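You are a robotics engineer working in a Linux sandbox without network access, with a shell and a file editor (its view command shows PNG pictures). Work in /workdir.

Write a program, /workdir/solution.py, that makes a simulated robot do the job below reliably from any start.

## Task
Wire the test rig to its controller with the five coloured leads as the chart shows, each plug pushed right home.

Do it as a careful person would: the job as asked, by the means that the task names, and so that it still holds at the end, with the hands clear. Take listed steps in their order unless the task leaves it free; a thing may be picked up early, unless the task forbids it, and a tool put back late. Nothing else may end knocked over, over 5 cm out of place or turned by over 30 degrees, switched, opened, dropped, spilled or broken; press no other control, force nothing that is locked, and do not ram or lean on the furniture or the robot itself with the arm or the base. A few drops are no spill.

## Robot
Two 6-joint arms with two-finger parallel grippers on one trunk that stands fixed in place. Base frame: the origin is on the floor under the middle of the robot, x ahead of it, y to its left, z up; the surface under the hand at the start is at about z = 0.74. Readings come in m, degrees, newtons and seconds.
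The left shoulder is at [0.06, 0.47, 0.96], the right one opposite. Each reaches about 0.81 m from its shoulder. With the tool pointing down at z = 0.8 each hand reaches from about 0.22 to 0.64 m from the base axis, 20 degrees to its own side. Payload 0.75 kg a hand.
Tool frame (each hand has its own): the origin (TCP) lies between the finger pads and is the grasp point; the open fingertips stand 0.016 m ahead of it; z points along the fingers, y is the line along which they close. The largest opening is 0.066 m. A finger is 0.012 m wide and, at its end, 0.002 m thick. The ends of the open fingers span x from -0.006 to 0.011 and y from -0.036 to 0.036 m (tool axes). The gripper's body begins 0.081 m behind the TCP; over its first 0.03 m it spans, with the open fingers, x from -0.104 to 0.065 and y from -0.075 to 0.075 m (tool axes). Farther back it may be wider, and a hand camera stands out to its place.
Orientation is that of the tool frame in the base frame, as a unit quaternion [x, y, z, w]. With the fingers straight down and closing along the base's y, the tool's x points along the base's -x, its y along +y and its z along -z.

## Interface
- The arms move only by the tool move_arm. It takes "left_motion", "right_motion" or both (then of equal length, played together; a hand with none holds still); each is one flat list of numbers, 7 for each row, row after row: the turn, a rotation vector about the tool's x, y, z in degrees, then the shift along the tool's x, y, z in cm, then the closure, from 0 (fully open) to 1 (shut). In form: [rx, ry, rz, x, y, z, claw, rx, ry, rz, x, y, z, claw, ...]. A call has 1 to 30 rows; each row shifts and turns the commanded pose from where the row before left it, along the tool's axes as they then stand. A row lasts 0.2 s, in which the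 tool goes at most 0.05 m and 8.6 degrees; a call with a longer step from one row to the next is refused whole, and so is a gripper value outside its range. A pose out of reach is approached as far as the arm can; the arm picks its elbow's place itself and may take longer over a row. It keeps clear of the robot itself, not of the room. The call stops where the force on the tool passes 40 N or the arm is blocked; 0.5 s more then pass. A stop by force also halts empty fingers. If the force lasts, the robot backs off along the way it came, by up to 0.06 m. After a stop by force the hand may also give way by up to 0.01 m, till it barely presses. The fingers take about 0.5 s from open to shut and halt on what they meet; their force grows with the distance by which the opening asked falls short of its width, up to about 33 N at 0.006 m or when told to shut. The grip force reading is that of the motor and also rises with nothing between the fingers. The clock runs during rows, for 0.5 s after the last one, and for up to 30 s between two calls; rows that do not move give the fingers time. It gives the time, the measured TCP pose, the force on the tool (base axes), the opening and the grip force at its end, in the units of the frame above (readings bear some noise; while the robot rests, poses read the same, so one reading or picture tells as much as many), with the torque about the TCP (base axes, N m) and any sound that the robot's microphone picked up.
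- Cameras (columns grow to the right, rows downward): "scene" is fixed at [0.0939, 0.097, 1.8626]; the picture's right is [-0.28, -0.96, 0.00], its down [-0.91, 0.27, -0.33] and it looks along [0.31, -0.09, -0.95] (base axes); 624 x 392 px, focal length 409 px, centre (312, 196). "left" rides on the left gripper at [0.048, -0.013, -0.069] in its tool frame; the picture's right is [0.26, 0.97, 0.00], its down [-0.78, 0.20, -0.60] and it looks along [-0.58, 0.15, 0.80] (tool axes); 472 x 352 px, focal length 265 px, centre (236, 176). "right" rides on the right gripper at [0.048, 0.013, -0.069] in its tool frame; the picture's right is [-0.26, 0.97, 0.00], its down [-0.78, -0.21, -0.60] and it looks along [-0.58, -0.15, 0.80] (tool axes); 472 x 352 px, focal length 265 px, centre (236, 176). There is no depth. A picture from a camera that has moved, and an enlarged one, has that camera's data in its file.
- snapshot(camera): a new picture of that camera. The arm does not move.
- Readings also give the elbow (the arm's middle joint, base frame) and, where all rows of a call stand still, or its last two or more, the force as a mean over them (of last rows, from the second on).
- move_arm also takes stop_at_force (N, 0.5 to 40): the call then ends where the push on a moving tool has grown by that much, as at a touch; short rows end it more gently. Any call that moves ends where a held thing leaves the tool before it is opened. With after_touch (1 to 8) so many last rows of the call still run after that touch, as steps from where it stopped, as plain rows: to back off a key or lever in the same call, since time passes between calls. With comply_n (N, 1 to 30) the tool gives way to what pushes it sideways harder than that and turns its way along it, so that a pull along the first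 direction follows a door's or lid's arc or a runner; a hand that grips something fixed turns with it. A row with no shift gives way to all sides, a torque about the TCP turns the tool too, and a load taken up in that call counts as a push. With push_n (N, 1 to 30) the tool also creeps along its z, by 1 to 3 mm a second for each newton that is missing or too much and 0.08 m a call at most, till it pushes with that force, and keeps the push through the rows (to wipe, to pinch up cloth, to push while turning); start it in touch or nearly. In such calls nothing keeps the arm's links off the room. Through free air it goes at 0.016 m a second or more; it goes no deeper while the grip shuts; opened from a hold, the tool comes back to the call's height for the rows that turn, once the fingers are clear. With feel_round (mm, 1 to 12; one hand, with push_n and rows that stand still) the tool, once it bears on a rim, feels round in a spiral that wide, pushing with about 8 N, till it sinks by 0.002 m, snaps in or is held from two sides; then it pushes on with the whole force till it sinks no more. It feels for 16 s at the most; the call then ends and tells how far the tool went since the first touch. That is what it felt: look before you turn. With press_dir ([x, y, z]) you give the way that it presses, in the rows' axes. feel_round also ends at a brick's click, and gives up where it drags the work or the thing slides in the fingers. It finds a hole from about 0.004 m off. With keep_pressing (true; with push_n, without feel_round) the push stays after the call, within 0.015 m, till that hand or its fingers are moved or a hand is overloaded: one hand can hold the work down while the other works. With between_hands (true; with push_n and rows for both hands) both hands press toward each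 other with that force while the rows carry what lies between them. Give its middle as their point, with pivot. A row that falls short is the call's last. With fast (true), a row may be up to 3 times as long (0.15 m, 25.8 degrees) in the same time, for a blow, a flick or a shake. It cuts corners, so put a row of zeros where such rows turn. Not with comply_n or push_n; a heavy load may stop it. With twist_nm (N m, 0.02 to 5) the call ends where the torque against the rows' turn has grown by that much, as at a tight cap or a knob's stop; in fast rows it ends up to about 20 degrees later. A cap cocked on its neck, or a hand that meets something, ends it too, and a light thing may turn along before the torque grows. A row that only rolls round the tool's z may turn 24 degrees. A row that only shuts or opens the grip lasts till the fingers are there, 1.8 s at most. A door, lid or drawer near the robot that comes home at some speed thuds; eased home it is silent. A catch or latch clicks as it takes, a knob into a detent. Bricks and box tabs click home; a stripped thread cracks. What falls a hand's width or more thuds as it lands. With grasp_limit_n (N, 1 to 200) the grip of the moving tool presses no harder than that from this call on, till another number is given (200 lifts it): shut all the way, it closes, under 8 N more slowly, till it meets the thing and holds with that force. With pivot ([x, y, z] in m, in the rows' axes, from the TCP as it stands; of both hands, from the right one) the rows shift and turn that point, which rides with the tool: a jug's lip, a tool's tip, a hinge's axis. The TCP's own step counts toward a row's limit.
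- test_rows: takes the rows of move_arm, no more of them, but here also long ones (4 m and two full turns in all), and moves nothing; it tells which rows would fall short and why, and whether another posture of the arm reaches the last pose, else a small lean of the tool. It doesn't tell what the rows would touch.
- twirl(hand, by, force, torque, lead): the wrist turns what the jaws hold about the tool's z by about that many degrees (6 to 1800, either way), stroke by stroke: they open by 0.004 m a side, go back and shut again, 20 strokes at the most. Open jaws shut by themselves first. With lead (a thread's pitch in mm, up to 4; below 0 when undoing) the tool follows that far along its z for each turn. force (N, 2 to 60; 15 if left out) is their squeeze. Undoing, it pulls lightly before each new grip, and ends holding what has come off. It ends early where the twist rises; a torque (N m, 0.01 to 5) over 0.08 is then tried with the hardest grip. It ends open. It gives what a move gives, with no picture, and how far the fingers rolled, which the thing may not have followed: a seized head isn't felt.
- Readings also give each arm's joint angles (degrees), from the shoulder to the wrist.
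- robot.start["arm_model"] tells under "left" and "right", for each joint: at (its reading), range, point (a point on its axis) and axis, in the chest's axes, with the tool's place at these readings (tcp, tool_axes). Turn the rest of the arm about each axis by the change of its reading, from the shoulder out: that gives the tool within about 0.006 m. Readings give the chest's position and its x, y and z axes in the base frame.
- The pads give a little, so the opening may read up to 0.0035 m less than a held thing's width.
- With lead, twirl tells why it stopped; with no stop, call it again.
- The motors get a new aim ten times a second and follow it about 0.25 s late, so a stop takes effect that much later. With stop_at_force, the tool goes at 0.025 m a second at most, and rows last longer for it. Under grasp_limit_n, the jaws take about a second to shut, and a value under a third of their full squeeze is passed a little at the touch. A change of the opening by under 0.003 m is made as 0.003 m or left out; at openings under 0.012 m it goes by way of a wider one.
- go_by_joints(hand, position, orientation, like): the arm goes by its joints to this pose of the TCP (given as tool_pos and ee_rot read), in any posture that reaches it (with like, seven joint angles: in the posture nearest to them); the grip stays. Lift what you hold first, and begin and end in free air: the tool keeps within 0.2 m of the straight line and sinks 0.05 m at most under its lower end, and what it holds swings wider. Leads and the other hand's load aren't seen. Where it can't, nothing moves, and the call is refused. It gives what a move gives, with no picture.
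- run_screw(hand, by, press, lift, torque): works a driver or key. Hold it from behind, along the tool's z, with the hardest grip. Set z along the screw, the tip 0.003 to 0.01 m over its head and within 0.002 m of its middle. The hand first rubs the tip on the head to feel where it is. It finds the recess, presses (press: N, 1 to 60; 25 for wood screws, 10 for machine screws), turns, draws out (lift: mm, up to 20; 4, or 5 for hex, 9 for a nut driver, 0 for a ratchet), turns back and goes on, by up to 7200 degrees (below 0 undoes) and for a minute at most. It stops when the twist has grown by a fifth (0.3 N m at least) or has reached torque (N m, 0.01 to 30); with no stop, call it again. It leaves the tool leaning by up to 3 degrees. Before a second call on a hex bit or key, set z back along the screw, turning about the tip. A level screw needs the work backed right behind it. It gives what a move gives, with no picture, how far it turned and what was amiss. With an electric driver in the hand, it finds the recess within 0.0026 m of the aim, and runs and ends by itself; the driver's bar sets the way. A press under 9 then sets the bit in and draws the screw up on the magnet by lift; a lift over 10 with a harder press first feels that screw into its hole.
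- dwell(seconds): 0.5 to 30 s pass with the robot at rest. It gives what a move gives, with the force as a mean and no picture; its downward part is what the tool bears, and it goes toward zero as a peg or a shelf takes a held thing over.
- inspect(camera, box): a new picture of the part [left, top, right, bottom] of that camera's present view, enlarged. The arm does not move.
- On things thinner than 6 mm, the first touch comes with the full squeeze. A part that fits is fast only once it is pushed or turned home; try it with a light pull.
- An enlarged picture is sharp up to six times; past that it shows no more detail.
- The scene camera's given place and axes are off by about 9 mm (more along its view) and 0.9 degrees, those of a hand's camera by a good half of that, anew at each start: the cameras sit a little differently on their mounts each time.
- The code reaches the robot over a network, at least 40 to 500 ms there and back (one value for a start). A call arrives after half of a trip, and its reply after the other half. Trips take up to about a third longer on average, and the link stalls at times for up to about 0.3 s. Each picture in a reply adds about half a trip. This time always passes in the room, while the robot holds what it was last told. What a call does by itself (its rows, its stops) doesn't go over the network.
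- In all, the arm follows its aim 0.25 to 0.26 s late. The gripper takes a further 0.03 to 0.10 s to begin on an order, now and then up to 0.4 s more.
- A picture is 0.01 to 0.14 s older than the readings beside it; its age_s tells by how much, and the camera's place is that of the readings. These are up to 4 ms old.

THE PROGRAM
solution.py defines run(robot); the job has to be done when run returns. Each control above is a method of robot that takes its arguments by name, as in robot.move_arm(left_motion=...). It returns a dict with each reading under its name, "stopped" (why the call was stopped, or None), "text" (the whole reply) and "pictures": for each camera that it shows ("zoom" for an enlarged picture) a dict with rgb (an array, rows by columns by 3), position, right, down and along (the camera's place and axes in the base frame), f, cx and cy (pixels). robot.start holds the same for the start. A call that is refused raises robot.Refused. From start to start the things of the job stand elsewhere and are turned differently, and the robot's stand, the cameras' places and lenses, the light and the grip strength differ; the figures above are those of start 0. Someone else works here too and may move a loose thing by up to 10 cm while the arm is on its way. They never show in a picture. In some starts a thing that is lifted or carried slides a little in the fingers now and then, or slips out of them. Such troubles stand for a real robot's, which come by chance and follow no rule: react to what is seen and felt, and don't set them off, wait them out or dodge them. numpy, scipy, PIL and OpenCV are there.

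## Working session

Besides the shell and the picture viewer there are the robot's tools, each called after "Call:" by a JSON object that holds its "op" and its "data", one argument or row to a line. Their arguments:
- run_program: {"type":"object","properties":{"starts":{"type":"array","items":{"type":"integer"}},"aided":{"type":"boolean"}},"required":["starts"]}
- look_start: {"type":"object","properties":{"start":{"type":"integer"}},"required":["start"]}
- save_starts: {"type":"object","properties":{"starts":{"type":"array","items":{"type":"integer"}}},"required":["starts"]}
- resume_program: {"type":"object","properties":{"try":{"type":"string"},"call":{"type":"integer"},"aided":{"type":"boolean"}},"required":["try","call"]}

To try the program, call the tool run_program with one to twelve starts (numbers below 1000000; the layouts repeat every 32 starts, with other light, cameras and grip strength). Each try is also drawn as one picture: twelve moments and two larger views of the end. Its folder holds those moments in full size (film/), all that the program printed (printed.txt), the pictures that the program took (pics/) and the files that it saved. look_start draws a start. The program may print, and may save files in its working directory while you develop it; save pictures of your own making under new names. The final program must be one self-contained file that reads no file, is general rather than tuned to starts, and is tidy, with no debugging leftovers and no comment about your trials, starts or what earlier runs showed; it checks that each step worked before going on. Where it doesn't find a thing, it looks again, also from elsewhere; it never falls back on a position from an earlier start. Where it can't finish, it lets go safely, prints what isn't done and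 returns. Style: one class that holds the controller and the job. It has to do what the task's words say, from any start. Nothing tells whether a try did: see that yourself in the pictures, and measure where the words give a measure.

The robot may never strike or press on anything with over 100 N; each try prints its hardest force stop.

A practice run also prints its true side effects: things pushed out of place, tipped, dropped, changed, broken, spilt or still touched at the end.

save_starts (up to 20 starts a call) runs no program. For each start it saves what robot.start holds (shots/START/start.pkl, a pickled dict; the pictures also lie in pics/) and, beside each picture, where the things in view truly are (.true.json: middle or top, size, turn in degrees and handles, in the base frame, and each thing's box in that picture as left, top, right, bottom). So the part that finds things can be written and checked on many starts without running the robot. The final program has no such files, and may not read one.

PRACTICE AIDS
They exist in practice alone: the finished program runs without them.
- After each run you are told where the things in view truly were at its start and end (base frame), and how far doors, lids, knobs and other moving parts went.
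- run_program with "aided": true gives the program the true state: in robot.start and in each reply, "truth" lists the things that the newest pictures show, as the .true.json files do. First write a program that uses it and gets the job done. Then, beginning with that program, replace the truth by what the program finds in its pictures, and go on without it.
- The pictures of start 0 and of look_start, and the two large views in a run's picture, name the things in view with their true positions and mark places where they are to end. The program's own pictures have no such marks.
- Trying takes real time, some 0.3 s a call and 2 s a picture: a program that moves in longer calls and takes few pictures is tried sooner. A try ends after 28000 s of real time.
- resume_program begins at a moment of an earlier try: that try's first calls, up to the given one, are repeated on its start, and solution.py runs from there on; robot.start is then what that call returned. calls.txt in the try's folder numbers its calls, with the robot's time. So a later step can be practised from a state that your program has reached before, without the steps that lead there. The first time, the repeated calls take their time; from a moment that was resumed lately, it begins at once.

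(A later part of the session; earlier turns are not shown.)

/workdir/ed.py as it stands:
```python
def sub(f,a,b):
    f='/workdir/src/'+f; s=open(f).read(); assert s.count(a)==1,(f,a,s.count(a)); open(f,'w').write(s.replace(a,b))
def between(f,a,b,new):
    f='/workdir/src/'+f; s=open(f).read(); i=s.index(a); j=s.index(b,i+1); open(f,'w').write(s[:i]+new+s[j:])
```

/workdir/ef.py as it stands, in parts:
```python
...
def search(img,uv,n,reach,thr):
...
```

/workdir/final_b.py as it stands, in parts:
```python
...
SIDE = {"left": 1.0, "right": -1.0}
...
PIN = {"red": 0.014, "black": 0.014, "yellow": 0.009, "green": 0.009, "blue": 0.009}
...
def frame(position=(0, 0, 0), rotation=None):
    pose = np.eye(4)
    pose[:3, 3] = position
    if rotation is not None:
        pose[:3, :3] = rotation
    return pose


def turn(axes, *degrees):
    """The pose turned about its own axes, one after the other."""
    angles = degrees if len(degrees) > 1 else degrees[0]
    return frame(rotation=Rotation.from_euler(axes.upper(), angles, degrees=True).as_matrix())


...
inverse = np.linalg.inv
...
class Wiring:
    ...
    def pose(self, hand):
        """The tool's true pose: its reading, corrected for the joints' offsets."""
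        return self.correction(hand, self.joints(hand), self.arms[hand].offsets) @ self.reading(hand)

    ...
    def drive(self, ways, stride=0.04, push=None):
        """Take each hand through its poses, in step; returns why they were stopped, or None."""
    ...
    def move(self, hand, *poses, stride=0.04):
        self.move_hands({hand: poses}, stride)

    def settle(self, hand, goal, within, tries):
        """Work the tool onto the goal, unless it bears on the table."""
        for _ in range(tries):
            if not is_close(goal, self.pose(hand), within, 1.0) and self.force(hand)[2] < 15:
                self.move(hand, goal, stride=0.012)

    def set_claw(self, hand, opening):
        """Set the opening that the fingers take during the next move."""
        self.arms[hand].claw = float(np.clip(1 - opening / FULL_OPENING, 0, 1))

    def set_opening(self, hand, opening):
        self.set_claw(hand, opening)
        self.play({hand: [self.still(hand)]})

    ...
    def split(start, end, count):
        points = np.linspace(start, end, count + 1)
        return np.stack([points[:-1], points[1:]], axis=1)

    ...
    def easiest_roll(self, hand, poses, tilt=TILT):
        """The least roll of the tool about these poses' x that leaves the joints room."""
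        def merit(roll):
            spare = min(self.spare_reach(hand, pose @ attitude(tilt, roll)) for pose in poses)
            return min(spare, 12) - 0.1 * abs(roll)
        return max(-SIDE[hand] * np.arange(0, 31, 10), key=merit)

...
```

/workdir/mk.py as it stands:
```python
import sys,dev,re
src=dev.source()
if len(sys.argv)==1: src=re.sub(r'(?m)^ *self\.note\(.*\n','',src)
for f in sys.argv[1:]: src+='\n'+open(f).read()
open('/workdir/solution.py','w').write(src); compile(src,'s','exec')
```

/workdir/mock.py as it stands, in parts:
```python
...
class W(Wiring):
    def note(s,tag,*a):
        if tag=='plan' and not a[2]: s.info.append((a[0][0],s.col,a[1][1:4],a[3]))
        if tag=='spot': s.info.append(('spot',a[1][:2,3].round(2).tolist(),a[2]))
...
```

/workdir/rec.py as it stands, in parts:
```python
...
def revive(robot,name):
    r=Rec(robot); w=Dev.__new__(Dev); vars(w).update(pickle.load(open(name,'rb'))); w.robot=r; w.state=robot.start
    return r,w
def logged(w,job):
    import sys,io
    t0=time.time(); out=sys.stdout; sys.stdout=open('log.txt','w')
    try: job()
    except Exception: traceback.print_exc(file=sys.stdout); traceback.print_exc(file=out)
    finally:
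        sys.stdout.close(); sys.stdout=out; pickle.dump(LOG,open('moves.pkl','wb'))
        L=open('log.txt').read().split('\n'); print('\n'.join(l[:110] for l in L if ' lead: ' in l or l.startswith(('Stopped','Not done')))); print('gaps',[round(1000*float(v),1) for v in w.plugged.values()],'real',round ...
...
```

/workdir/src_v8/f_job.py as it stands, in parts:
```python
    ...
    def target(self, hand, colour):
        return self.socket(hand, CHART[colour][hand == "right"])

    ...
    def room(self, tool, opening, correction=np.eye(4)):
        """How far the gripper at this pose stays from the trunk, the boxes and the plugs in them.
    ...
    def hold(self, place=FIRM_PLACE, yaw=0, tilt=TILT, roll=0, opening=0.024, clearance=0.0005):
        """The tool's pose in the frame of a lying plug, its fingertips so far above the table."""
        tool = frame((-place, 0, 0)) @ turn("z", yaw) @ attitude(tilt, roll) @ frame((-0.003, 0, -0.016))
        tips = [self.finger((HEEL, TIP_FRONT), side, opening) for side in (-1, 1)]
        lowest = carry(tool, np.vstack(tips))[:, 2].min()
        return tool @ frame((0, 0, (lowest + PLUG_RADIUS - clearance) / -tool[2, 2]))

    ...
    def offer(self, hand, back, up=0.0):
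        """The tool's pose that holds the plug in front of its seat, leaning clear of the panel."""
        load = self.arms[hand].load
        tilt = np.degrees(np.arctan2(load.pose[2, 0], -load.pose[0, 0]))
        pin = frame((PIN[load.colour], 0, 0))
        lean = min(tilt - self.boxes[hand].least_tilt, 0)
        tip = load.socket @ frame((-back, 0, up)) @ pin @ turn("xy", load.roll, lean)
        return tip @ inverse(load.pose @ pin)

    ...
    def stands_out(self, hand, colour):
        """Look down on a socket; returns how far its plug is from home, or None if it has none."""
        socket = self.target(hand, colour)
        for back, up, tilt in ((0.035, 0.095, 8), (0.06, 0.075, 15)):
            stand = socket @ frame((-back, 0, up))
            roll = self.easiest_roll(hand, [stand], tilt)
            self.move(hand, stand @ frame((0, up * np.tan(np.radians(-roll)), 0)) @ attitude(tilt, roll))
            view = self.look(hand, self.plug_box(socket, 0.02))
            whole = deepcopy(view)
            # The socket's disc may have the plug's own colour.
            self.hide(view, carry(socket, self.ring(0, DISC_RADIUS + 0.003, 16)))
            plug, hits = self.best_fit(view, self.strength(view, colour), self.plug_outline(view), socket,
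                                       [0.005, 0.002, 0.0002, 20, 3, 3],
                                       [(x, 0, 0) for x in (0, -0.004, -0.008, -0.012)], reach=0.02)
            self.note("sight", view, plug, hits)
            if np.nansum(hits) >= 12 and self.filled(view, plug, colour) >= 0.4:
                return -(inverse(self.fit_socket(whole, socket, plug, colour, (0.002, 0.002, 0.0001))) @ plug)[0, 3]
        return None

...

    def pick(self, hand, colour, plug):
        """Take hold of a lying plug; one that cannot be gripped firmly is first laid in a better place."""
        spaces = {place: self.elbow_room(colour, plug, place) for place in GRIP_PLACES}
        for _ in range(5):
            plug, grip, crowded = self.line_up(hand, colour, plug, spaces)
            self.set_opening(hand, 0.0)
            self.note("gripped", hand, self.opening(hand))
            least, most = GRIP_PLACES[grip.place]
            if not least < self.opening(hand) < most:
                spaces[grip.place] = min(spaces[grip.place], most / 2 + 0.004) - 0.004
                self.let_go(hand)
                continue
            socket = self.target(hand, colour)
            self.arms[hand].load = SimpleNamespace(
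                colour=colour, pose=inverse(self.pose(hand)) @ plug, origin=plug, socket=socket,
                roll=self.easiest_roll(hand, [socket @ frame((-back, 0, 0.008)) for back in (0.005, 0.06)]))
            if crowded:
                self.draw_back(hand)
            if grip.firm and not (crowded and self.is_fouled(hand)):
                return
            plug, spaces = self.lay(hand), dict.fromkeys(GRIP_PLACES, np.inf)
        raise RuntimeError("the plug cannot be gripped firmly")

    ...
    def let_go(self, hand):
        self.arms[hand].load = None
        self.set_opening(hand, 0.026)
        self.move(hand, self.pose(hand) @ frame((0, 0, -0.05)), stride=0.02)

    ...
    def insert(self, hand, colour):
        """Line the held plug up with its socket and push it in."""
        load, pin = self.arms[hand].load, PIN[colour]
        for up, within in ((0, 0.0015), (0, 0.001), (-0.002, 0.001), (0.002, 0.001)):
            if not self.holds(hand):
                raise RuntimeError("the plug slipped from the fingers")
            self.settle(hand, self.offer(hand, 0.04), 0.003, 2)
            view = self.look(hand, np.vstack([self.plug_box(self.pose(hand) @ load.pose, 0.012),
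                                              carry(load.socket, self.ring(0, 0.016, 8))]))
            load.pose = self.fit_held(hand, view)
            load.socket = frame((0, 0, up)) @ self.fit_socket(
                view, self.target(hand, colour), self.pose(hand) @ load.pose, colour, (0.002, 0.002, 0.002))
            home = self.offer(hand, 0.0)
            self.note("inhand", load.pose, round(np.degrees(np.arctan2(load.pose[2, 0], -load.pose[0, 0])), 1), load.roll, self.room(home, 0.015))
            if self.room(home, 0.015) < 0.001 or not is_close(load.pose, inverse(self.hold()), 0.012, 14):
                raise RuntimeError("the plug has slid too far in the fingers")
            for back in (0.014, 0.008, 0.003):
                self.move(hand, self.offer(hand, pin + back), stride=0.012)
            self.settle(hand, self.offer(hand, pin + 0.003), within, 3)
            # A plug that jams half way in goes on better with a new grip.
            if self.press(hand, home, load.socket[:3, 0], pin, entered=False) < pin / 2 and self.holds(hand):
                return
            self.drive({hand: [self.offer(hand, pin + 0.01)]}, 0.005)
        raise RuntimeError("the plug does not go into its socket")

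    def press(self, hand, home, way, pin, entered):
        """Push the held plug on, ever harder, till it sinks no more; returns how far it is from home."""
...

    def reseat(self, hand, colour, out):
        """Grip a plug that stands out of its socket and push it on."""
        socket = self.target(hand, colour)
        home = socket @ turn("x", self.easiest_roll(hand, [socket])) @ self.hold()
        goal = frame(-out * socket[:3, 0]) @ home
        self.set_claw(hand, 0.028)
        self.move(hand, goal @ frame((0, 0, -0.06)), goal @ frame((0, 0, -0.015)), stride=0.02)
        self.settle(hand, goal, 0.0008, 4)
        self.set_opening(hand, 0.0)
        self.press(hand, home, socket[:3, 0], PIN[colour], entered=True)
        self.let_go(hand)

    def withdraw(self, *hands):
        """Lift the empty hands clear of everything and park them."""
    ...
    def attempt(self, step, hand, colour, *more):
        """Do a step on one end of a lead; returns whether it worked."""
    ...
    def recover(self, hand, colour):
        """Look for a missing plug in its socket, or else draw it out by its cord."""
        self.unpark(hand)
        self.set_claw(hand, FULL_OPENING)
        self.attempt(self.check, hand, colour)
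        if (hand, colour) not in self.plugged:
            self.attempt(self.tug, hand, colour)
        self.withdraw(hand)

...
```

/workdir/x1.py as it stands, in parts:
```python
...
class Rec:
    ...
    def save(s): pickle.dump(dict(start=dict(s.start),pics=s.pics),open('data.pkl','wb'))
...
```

```bash
cd /workdir && python3 - <<'E'
from PIL import Image
d='runs/043_start5009/'
fs=['o262_048_held.jpg','o274_050_sight.jpg','o303_054_sight.jpg','o479_091_sight.jpg','o630_129_sight.jpg','o645_131_sight.jpg']
ims=[Image.open(d+f).resize((472,352)) for f in fs]
m=Image.new('RGB',(472*3,704))
for i,im in enumerate(ims): m.paste(im,((i%3)*472,(i//3)*352))
m.save('v/m5009.png')
E
```

```text
(no output)
```

View /workdir/v/m5009.png

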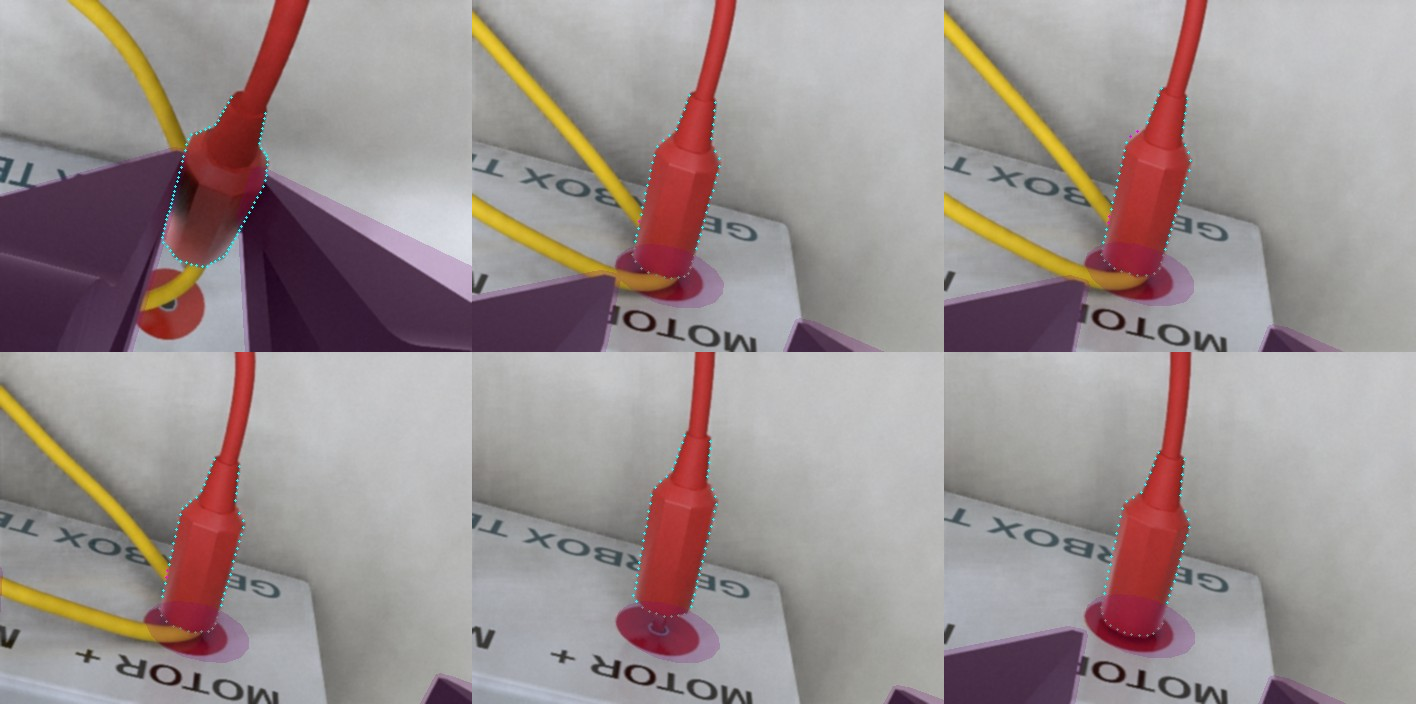

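```bash
cd /workdir && python3 - <<'E'
import glob,re,collections
c=collections.Counter(); rooms=[]
for f in sorted(glob.glob('runs/0[234][0-9]_*/log.txt')):
    if int(f[5:8])<28: continue
    seq=[]
    for l in open(f):
        m=re.search(r'seat (\w+) (\w+) (\S+)',l)
        if m: seq.append((m[1],m[2],None if m[3]=='None' else float(m[3])))
        m=re.search(r'inhand \[.*\] (\S+) (\S+) (\S+)',l)
        if m: rooms.append((float(m[3]),float(m[1]),float(m[2]),f[5:18]))
    i=0
    while i<len(seq):
        j=i
        while j<len(seq) and seq[j][:2]==seq[i][:2] and seq[j][2] is not None and seq[j][2]>=1.8: j+=1
        n=j-i; c[n]+=1
        if n>=2: print(f[5:18],seq[i][:2],[s[2] for s in seq[i:j+1]])
        i=max(j,i+1)
print(c,len(rooms)); print([r for r in sorted(rooms) if r[0]<0.001])
E
```

```text
030_start1001 ('right', 'blue') [4.3, 4.7, 4.2, 0.5]
037_start3025 ('right', 'red') [6.1, 5.3, 0.5]
043_start5009 ('left', 'red') [3.5, 3.6, 4.2, 0.3]
043_start5009 ('left', 'red') [3.8, 3.6, 3.5, 0.3]
Counter({0: 1280, 1: 30, 3: 3, 2: 1}) 711
[(-0.0017, 20.2, -30.0, '043_start4004'), (-0.0013, 15.9, -20.0, '039_start4023'), (-0.0012, 23.9, -30.0, '043_start4004'), (-0.0002, 23.7, -20.0, '043_start4004'), (0.0003, 23.8, -30.0, '043_start4004'), (0.0004, 22.4, -0.0, '043_start5010'), (0.0007, 23.5, -0.0, '043_start4004')]
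```

```bash
cd /workdir && cat ed.py; cat x12.py; sed -n 585,600p src/f_job.py; sed -n 626,645p src/f_job.py
```

```text
def sub(f,a,b):
    f='/workdir/src/'+f; s=open(f).read(); assert s.count(a)==1,(f,a,s.count(a)); open(f,'w').write(s.replace(a,b))
def between(f,a,b,new):
    f='/workdir/src/'+f; s=open(f).read(); i=s.index(a); j=s.index(b,i+1); open(f,'w').write(s[:i]+new+s[j:])
def run(robot):
    C=[('039_start4023','w408'),('039_start4023','w259'),('039_start4023','w229'),('039_start4023','i176'),('039_start4004','w098'),('039_start4004','w421')]
    def d(c):
        t=[float(l.split()[1]) for l in open(f'/workdir/runs/{c[0]}/calls.txt') if int(l.split()[0])==int(c[1][1:])][0]
        return abs(t-robot.start['time_s'])
    c=min(C,key=d); r,w=revive(robot,f'/workdir/runs/{c[0]}/{c[1]}.pkl'); print(c,d(c)); w.troubles=[]
    def job():
        if c[1][0]=='i': w.attempt(w.plug_in,'left','red'); return
        task=w.choose(w.scan(),whole=True); w.connect(*task)
        if c[1] in('w259','w229'): w.plug_all(4)
    logged(w,job)
    print('\n'.join(' '.join(l.split())[:110] for l in open('log.txt') if any(k in l for k in('==','pressed','seat','STOP','plan','gripp','spot','loose','socket [')))[:2500])
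        goal = frame(-out * socket[:3, 0]) @ home
        self.set_claw(hand, 0.028)
        self.move(hand, goal @ frame((0, 0, -0.06)), goal @ frame((0, 0, -0.015)), stride=0.02)
        self.settle(hand, goal, 0.0008, 4)
        self.set_opening(hand, 0.0)
        self.press(hand, home, socket[:3, 0], PIN[colour], entered=True)
        self.let_go(hand)

    def withdraw(self, *hands):
        """Lift the empty hands clear of everything and park them."""
        for hand in hands:
            self.arms[hand].load = None
            self.set_claw(hand, max(self.opening(hand), 0.026))
            for _ in range(3):
                if self.pose(hand)[2, 3] < TABLE + 0.16:
                    self.drive({hand: self.way_out(hand, 0.2, 0.0)[1:]})
        if seen is not None:
            self.scene.pose = self.boxes["right"].pose @ inverse(seen) @ self.scene.pose

    def check(self, hand, colour):
        """See that a plug is home, and press it on where it is not."""
        for tries_left in (2, 1, 0):
            self.plugged.pop((hand, colour), None)
            out = self.stands_out(hand, colour)
            self.note("seat", hand, colour, out and round(1000 * out, 1))
            if out is None:
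                raise RuntimeError("the socket is empty")
            self.plugged[hand, colour] = out
            if out < HOME_GAP:
                return
            if tries_left:
                self.reseat(hand, colour, out)
        raise RuntimeError("the plug does not go right home")

    def plug_in(self, hand, colour):
        self.insert(hand, colour)
```

```bash
cd /workdir && grep -n "seat right blue" runs/030_start1001/log.txt; grep -n "seat right red" runs/037_start3025/log.txt; python3 - <<'E'
from PIL import Image
import glob,re
out=[]
for d,k in (('030_start1001','seat right blue'),('037_start3025','seat right red')):
    ns=[int(re.search(r'\[(\d+)\]',l)[1]) for l in open(f'runs/{d}/log.txt') if k in l][:4]
    for n in ns: out.append(glob.glob(f'runs/{d}/o{n:03d}_*_sight.jpg')[0])
m=Image.new('RGB',(354*4,264*2))
for i,f in enumerate(out): m.paste(Image.open(f).resize((354,264)),((i%4)*354,(i//4)*264))
m.save('v/m2.png')
E
```

```text
306: [457] seat right blue 4.3
319: [475] seat right blue 4.7
330: [491] seat right blue 4.2
356: [513] seat right blue 4.2
367: [526] seat right blue 0.7
45: [75] seat right red 6.1
53: [86] seat right red 5.3
63: [101] seat right red 0.5
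299: [424] seat right red 0.7
```

View /workdir/v/m2.png

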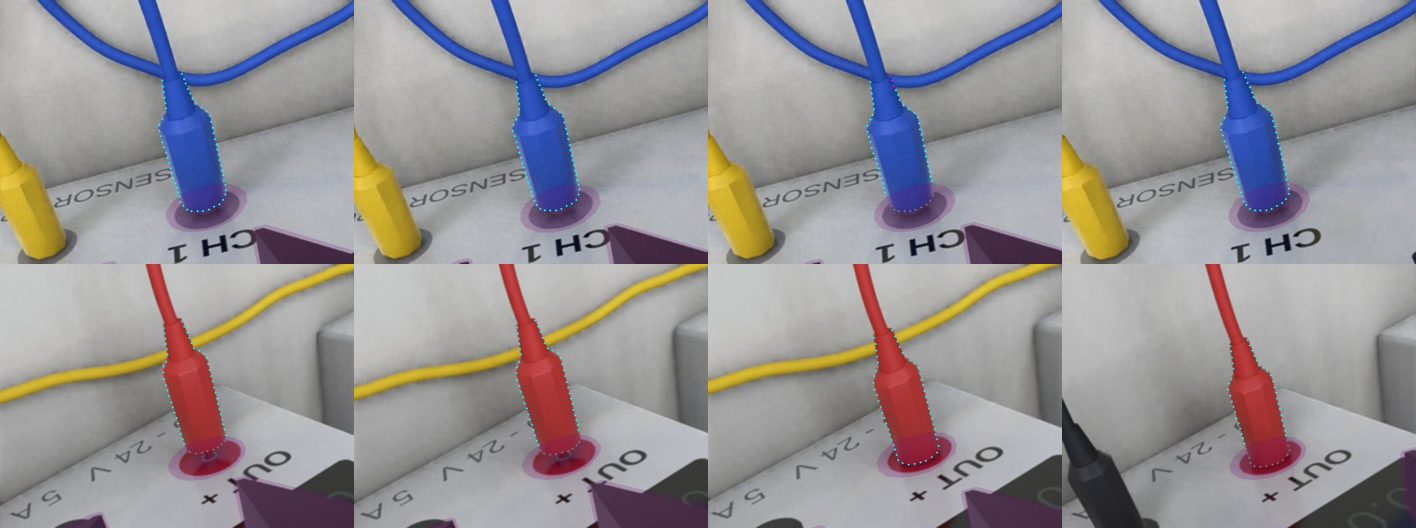

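```bash
cd /workdir && python3 - <<'E'
from ed import *
f='f_job.py'
sub(f,'''        lean = min(tilt - self.boxes[hand].least_tilt, 0)
''','''        lean = min(tilt - self.boxes[hand].least_tilt, 0) - load.lean
''')
sub(f,'''            socket = self.target(hand, colour)
            self.arms[hand].load = SimpleNamespace(
                colour=colour, pose=inverse(self.pose(hand)) @ plug, origin=plug, socket=socket,
                roll=self.easiest_roll(hand, [socket @ frame((-back, 0, 0.008)) for back in (0.005, 0.06)]))
''','''            self.take_on(hand, colour, plug)
''')
sub(f,'''    def pick(self, hand, colour, plug):
''','''    def take_on(self, hand, colour, plug):
        """Record that the fingers have shut on the plug at this pose."""
        socket = self.target(hand, colour)
        self.arms[hand].load = SimpleNamespace(
            colour=colour, pose=inverse(self.pose(hand)) @ plug, origin=plug, socket=socket, lean=0,
            roll=self.easiest_roll(hand, [socket @ frame((-back, 0, 0.008)) for back in (0.005, 0.06)]))

    def pick(self, hand, colour, plug):
''')
sub(f,'''            home = self.offer(hand, 0.0)
''','''            while self.room(self.offer(hand, 0.0), 0.015) < 0.001 and load.lean < 2:
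                load.lean += 0.5
            home = self.offer(hand, 0.0)
''')
between(f,'''    def reseat(self''','''    def withdraw(''','''    def reseat(self, hand, colour, out, afresh):
        """Grip a plug that stands out of its socket and push it on, or else draw it out and plug it in afresh."""
        socket = self.target(hand, colour)
        home = socket @ turn("x", self.easiest_roll(hand, [socket])) @ self.hold()
        goal = frame(-out * socket[:3, 0]) @ home
        self.set_claw(hand, 0.028)
        self.move(hand, goal @ frame((0, 0, -0.06)), goal @ frame((0, 0, -0.015)), stride=0.02)
        self.settle(hand, goal, 0.0008, 4)
        self.set_opening(hand, 0.0)
        if afresh and not self.drive({hand: [frame(-0.035 * socket[:3, 0]) @ home]}, 0.004):
            del self.plugged[hand, colour]
            self.take_on(hand, colour, self.pose(hand) @ inverse(self.hold()))
            self.shed(hand)
            self.insert(hand, colour)
        else:
            self.press(hand, home, socket[:3, 0], PIN[colour], entered=True)
        self.let_go(hand)

    def shed(self, hand):
        """Point the held plug down and inward, so that a cord that hangs on its pin slides off."""
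        load = self.arms[hand].load
        plug = load.socket @ frame((-0.11, -SIDE[hand] * 0.03, 0.03)) @ turn("zy", -SIDE[hand] * 35, 30)
        self.move(hand, self.offer(hand, 0.07, 0.01), plug @ inverse(load.pose), stride=0.015)
        self.move(hand, self.offer(hand, 0.09, 0.06), self.offer(hand, 0.05), stride=0.02)

''')
sub(f,'''        for tries_left in (2, 1, 0):
            self.plugged.pop''','''        for tries_left in (3, 2, 1, 0):
            self.plugged.pop''')
sub(f,'''                self.reseat(hand, colour, out)
''','''                # A plug that will not go on at all may have another lead's cord pinched under it.
                self.reseat(hand, colour, out, afresh=tries_left == 1)
''')
sub(f,'''        self.attempt(self.check, hand, colour)
        if (hand, colour) not in self.plugged:
''','''        self.attempt(self.check, hand, colour)
        self.attempt(self.put_back, hand, colour)
        if (hand, colour) not in self.plugged:
''')
sub(f,'''                self.attempt(self.check, hand, colour)
            self.withdraw(hand)
''','''                self.attempt(self.check, hand, colour)
                self.attempt(self.put_back, hand, colour)
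            self.withdraw(hand)
''')
E
grep -n "put_back" -A7 src/f_job.py | sed -n 1,12p; grep -n "^ *\(260\|303\|179\|137\|223\|334\|492\) " runs/043_start5009/calls.txt runs/043_start4004/calls.txt | cut -c1-120; ls runs/043_start4004/*.pkl | tr '\n' ' '
```

```text
510:    def put_back(self, hand, colour):
511-        """Empty a hand whose plug did not get into its socket."""
512-        load = self.arms[hand].load
513-        if load and self.opening(hand) > 0.002 and self.pose(hand)[2, 3] > TABLE + 0.025:
514-            self.note("putback", hand, colour)
515-            self.lay(hand)
516-        elif self.arms[hand].claw == 1:
517-            self.let_go(hand)
--
693:            self.attempt(self.put_back, hand, colour)
694-        self.withdraw(*plugs)
695-
runs/043_start5009/calls.txt:137:137 163.3 s move_arm
runs/043_start5009/calls.txt:179:179 207.2 s move_arm
runs/043_start5009/calls.txt:223:223 254.8 s move_arm
runs/043_start5009/calls.txt:260:260 298.9 s move_arm
runs/043_start5009/calls.txt:303:303 343.6 s inspect
runs/043_start5009/calls.txt:334:334 379.6 s move_arm
runs/043_start5009/calls.txt:492:492 558.0 s move_arm
runs/043_start4004/calls.txt:137:137 217.4 s move_arm
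runs/043_start4004/calls.txt:179:179 290.8 s move_arm
runs/043_start4004/calls.txt:223:223 366.3 s move_arm
runs/043_start4004/calls.txt:260:260 424.0 s move_arm
runs/043_start4004/calls.txt:303:303 496.1 s move_arm
runs/043_start4004/calls.txt:334:334 550.0 s move_arm
runs/043_start4004/calls.txt:492:492 806.0 s move_arm
runs/043_start4004/i060.pkl runs/043_start4004/i080.pkl runs/043_start4004/i137.pkl runs/043_start4004/i139.pkl runs/043_start4004/i179.pkl runs/043_start4004/i223.pkl runs/043_start4004/i225.pkl runs/043_start4004/i265.pkl runs/043_start4004/i302.pkl runs/043_start4004/i334.pkl runs/043_start4004/i336.pkl runs/043_start4004/i370.pkl runs/043_start4004/i425.pkl runs/043_start4004/i444.pkl runs/043_start4004/i492.pkl runs/043_start4004/i513.pkl runs/043_start4004/i535.pkl runs/043_start4004/i606.pkl runs/043_start4004/i623.pkl runs/043_start4004/moves.pkl runs/043_start4004/w023.pkl runs/043_start4004/w101.pkl runs/043_start4004/w165.pkl runs/043_start4004/w188.pkl runs/043_start4004/w249.pkl runs/043_start4004/w285.pkl runs/043_start4004/w308.pkl runs/043_start4004/w357.pkl runs/043_start4004/w388.pkl runs/043_start4004/w465.pkl runs/043_start4004/w500.pkl runs/043_start4004/w521.pkl runs/043_start4004/w583.pkl 
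```

```bash
cd /workdir && python3 - <<'E'
from ed import *
sub('f_job.py','''                self.attempt(self.check, hand, colour)
                self.attempt(self.put_back, hand, colour)
            self.withdraw(hand)
''','''                if not self.attempt(self.check, hand, colour) and self.arms[hand].load:
                    self.attempt(self.put_back, hand, colour)
                    break
            self.withdraw(hand)
''')
E
cat > x13.py <<'E'
def run(robot):
    C=[('043_start5009','i260','red'),('043_start4004','i137','black'),('043_start4004','i179','black'),('043_start4004','i223','yellow'),('043_start4004','i334','red'),('043_start4004','i492','black'),('043_start5009','i303','red'),('043_start4004','i080','blue'),('043_start4004','i060','blue'),('043_start4004','i336','red')]
    def d(c):
        t=[float(l.split()[1]) for l in open(f'/workdir/runs/{c[0]}/calls.txt') if int(l.split()[0])==int(c[1][1:])][0]
        return abs(t-robot.start['time_s'])
    c=min(C,key=d); r,w=revive(robot,f'/workdir/runs/{c[0]}/{c[1]}.pkl'); print(c,d(c)); w.troubles=[]
    for a in w.arms.values():
        if a.load: a.load.lean=0
    h='right' if c[1] in('i303','i080','i336') else 'left'
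    def job():
        w.attempt(w.plug_in,h,c[2])
        if c[0].endswith('4004') and (h,c[2]) in w.plugged:
            w.attempt(w.reseat,h,c[2],0.0,True); w.attempt(w.check,h,c[2])
    logged(w,job)
    print('\n'.join(' '.join(l.split())[:100] for l in open('log.txt') if any(k in l for k in('pressed','seat','STOP','inhand','FAR')))[:1500])
E
python3 mk.py rec.py x13.py
```

```text
(no output)
```

Call:
{"op": "resume_program", "data": {
  "try": "043_start5009",
  "call": 260
}}

```text
start 5009: the program ran to its end; ended at 370 s after 64 calls; force stops 8, the hardest at 40 N; side effects: rig red lead b is still touched; picture: runs/044_start5009/film.png
truly, at the start (base frame, m): red lead middle [0.487, -0.074, 0.743]; red plug middle [0.482, 0.276, 0.748], turned 2.0 degrees; red plug middle [0.49, -0.425, 0.748], turned 2.0 degrees; black lead middle [0.4, 0.148, 0.743]; black plug middle [0.397, 0.475, 0.748], turned 2.0 degrees; black plug middle [0.404, -0.178, 0.748], turned 2.0 degrees; yellow lead middle [0.511, 0.039, 0.743]; yellow plug middle [0.519, 0.363, 0.748], turned 0.0 degrees; yellow plug middle [0.504, -0.285, 0.748], turned 0.0 degrees; green lead middle [0.301, 0.039, 0.743]; green plug middle [0.282, 0.399, 0.748], turned 4.0 degrees; green plug middle [0.32, -0.321, 0.748], turned 4.0 degrees; blue lead middle [0.429, 0.025, 0.743]; blue plug middle [0.407, 0.361, 0.748], turned 5.0 degrees; blue plug middle [0.451, -0.31, 0.748], turned 5.0 degrees
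truly, at the end (base frame, m): red lead middle [0.425, 0.148, 0.755]; red plug middle [0.531, 0.41, 0.79], turned 93.0 degrees; red plug middle [0.481, -0.041, 0.788], turned -92.0 degrees; black lead middle [0.349, 0.149, 0.743]; black plug middle [0.4, 0.459, 0.748], turned 175.0 degrees; black plug middle [0.416, -0.004, 0.748], turned 146.0 degrees; yellow lead middle [0.433, 0.253, 0.755]; yellow plug middle [0.527, 0.257, 0.79], turned -149.0 degrees; yellow plug middle [0.476, 0.007, 0.748], turned -139.0 degrees; green lead middle [0.297, 0.039, 0.743]; green plug middle [0.283, 0.399, 0.748], turned 175.0 degrees; green plug middle [0.319, -0.321, 0.748], turned 45.0 degrees; blue lead middle [0.38, 0.007, 0.762]; blue plug middle [0.529, 0.105, 0.79], turned -97.0 degrees; blue plug middle [0.529, -0.175, 0.79], turned 82.0 degrees
('043_start5009', 'i260', 'red') 0.0

gaps [0.1, 0.2, 0.2, 0.3, 0.1] real 200
[2] inhand [-12.4 0. 19.9] 26.4 -0.0 0.0097
STOP 10 stopped in row 1 (left hand): the force on the tool passed its limit at 40 N (the readings a
[14] seat left red 3.6
STOP 24 stopped in row 3 (left hand): the force on the tool passed its limit at 40 N (the readings a
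[28] seat left red 3.8
STOP 39 stopped in row 4 (left hand): the force on the tool passed its limit at 40 N (the readings a
[43] seat left red 3.6
[51] inhand [-13. -0.2 19.6] 24.1 -0.0 0.0041
STOP 60 stopped in row 1 (left hand): the force on the tool passed its limit at 40 N (the readings a
[64] seat left red 0.1
```

Call:
{"op": "resume_program", "data": {
  "try": "043_start4004",
  "call": 137
}}

```text
start 4004: the program ran to its end; ended at 300 s after 55 calls; force stops 1, the hardest at 40 N; side effects: rig black lead b is still touched; picture: runs/045_start4004/film.png
truly, at the start (base frame, m): red lead middle [0.334, 0.027, 0.743]; red plug middle [0.327, 0.374, 0.748], turned 4.0 degrees; red plug middle [0.336, -0.321, 0.748], turned 3.0 degrees; black lead middle [0.237, -0.053, 0.743]; black plug middle [0.231, 0.273, 0.748], turned 2.0 degrees; black plug middle [0.244, -0.38, 0.748], turned 2.0 degrees; yellow lead middle [0.369, -0.055, 0.744]; yellow plug middle [0.271, 0.25, 0.748], turned 16.0 degrees; yellow plug middle [0.435, -0.368, 0.748], turned 13.0 degrees; green lead middle [0.271, 0.028, 0.743]; green plug middle [0.257, 0.388, 0.748], turned 3.0 degrees; green plug middle [0.287, -0.332, 0.748], turned 3.0 degrees; blue lead middle [0.414, 0.061, 0.743]; blue plug middle [0.369, 0.394, 0.748], turned 9.0 degrees; blue plug middle [0.458, -0.272, 0.748], turned 9.0 degrees
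truly, at the end (base frame, m): red lead middle [0.334, 0.027, 0.743]; red plug middle [0.328, 0.375, 0.748], turned 80.0 degrees; black lead middle [0.329, 0.123, 0.759]; black plug middle [0.481, 0.345, 0.79], turned -89.0 degrees; black plug middle [0.43, -0.099, 0.782], turned -90.0 degrees; yellow lead middle [0.368, -0.055, 0.744]; yellow plug middle [0.272, 0.25, 0.748], turned -171.0 degrees; yellow plug middle [0.434, -0.368, 0.748], turned 24.0 degrees; green lead middle [0.273, 0.028, 0.743]; green plug middle [0.258, 0.388, 0.748], turned 139.0 degrees; blue lead middle [0.418, 0.007, 0.761]; blue plug middle [0.479, 0.105, 0.79], turned -129.0 degrees; blue plug middle [0.479, -0.175, 0.79], turned 80.0 degrees
('043_start4004', 'i137', 'black') 0.0

gaps [0.2, 0.4, 0.3] real 173
[2] inhand [-11.9 -0.2 15.8] 19.8 -30.0 0.0022
[12] pressed 18 [5.7 1.1 2.1] [-27.3, 2.7, -1.3]
[18] seat left black 0.3
[29] inhand [-15.1 1.6 23. ] 25.9 -30.0 0.008
[36] pressed 12 [-11.9 -2.4 -0.4] [-30.7, 4.1, 7.9]
[41] inhand [-15.1 -0.2 19.8] 21.5 -30.0 0.0022
STOP 51 stopped in row 1 (left hand): the force on the tool passed its limit at 40 N (the readings a
[55] seat left black 0.3
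```

```bash
cd /workdir && python3 mk.py && python3 -m py_compile solution.py && awk 'length>120' solution.py | wc -l && grep -c "note(" solution.py; cp solution.py final_c.py; rm -rf src_v9; cp -r src src_v9
```

```text
0
0
```

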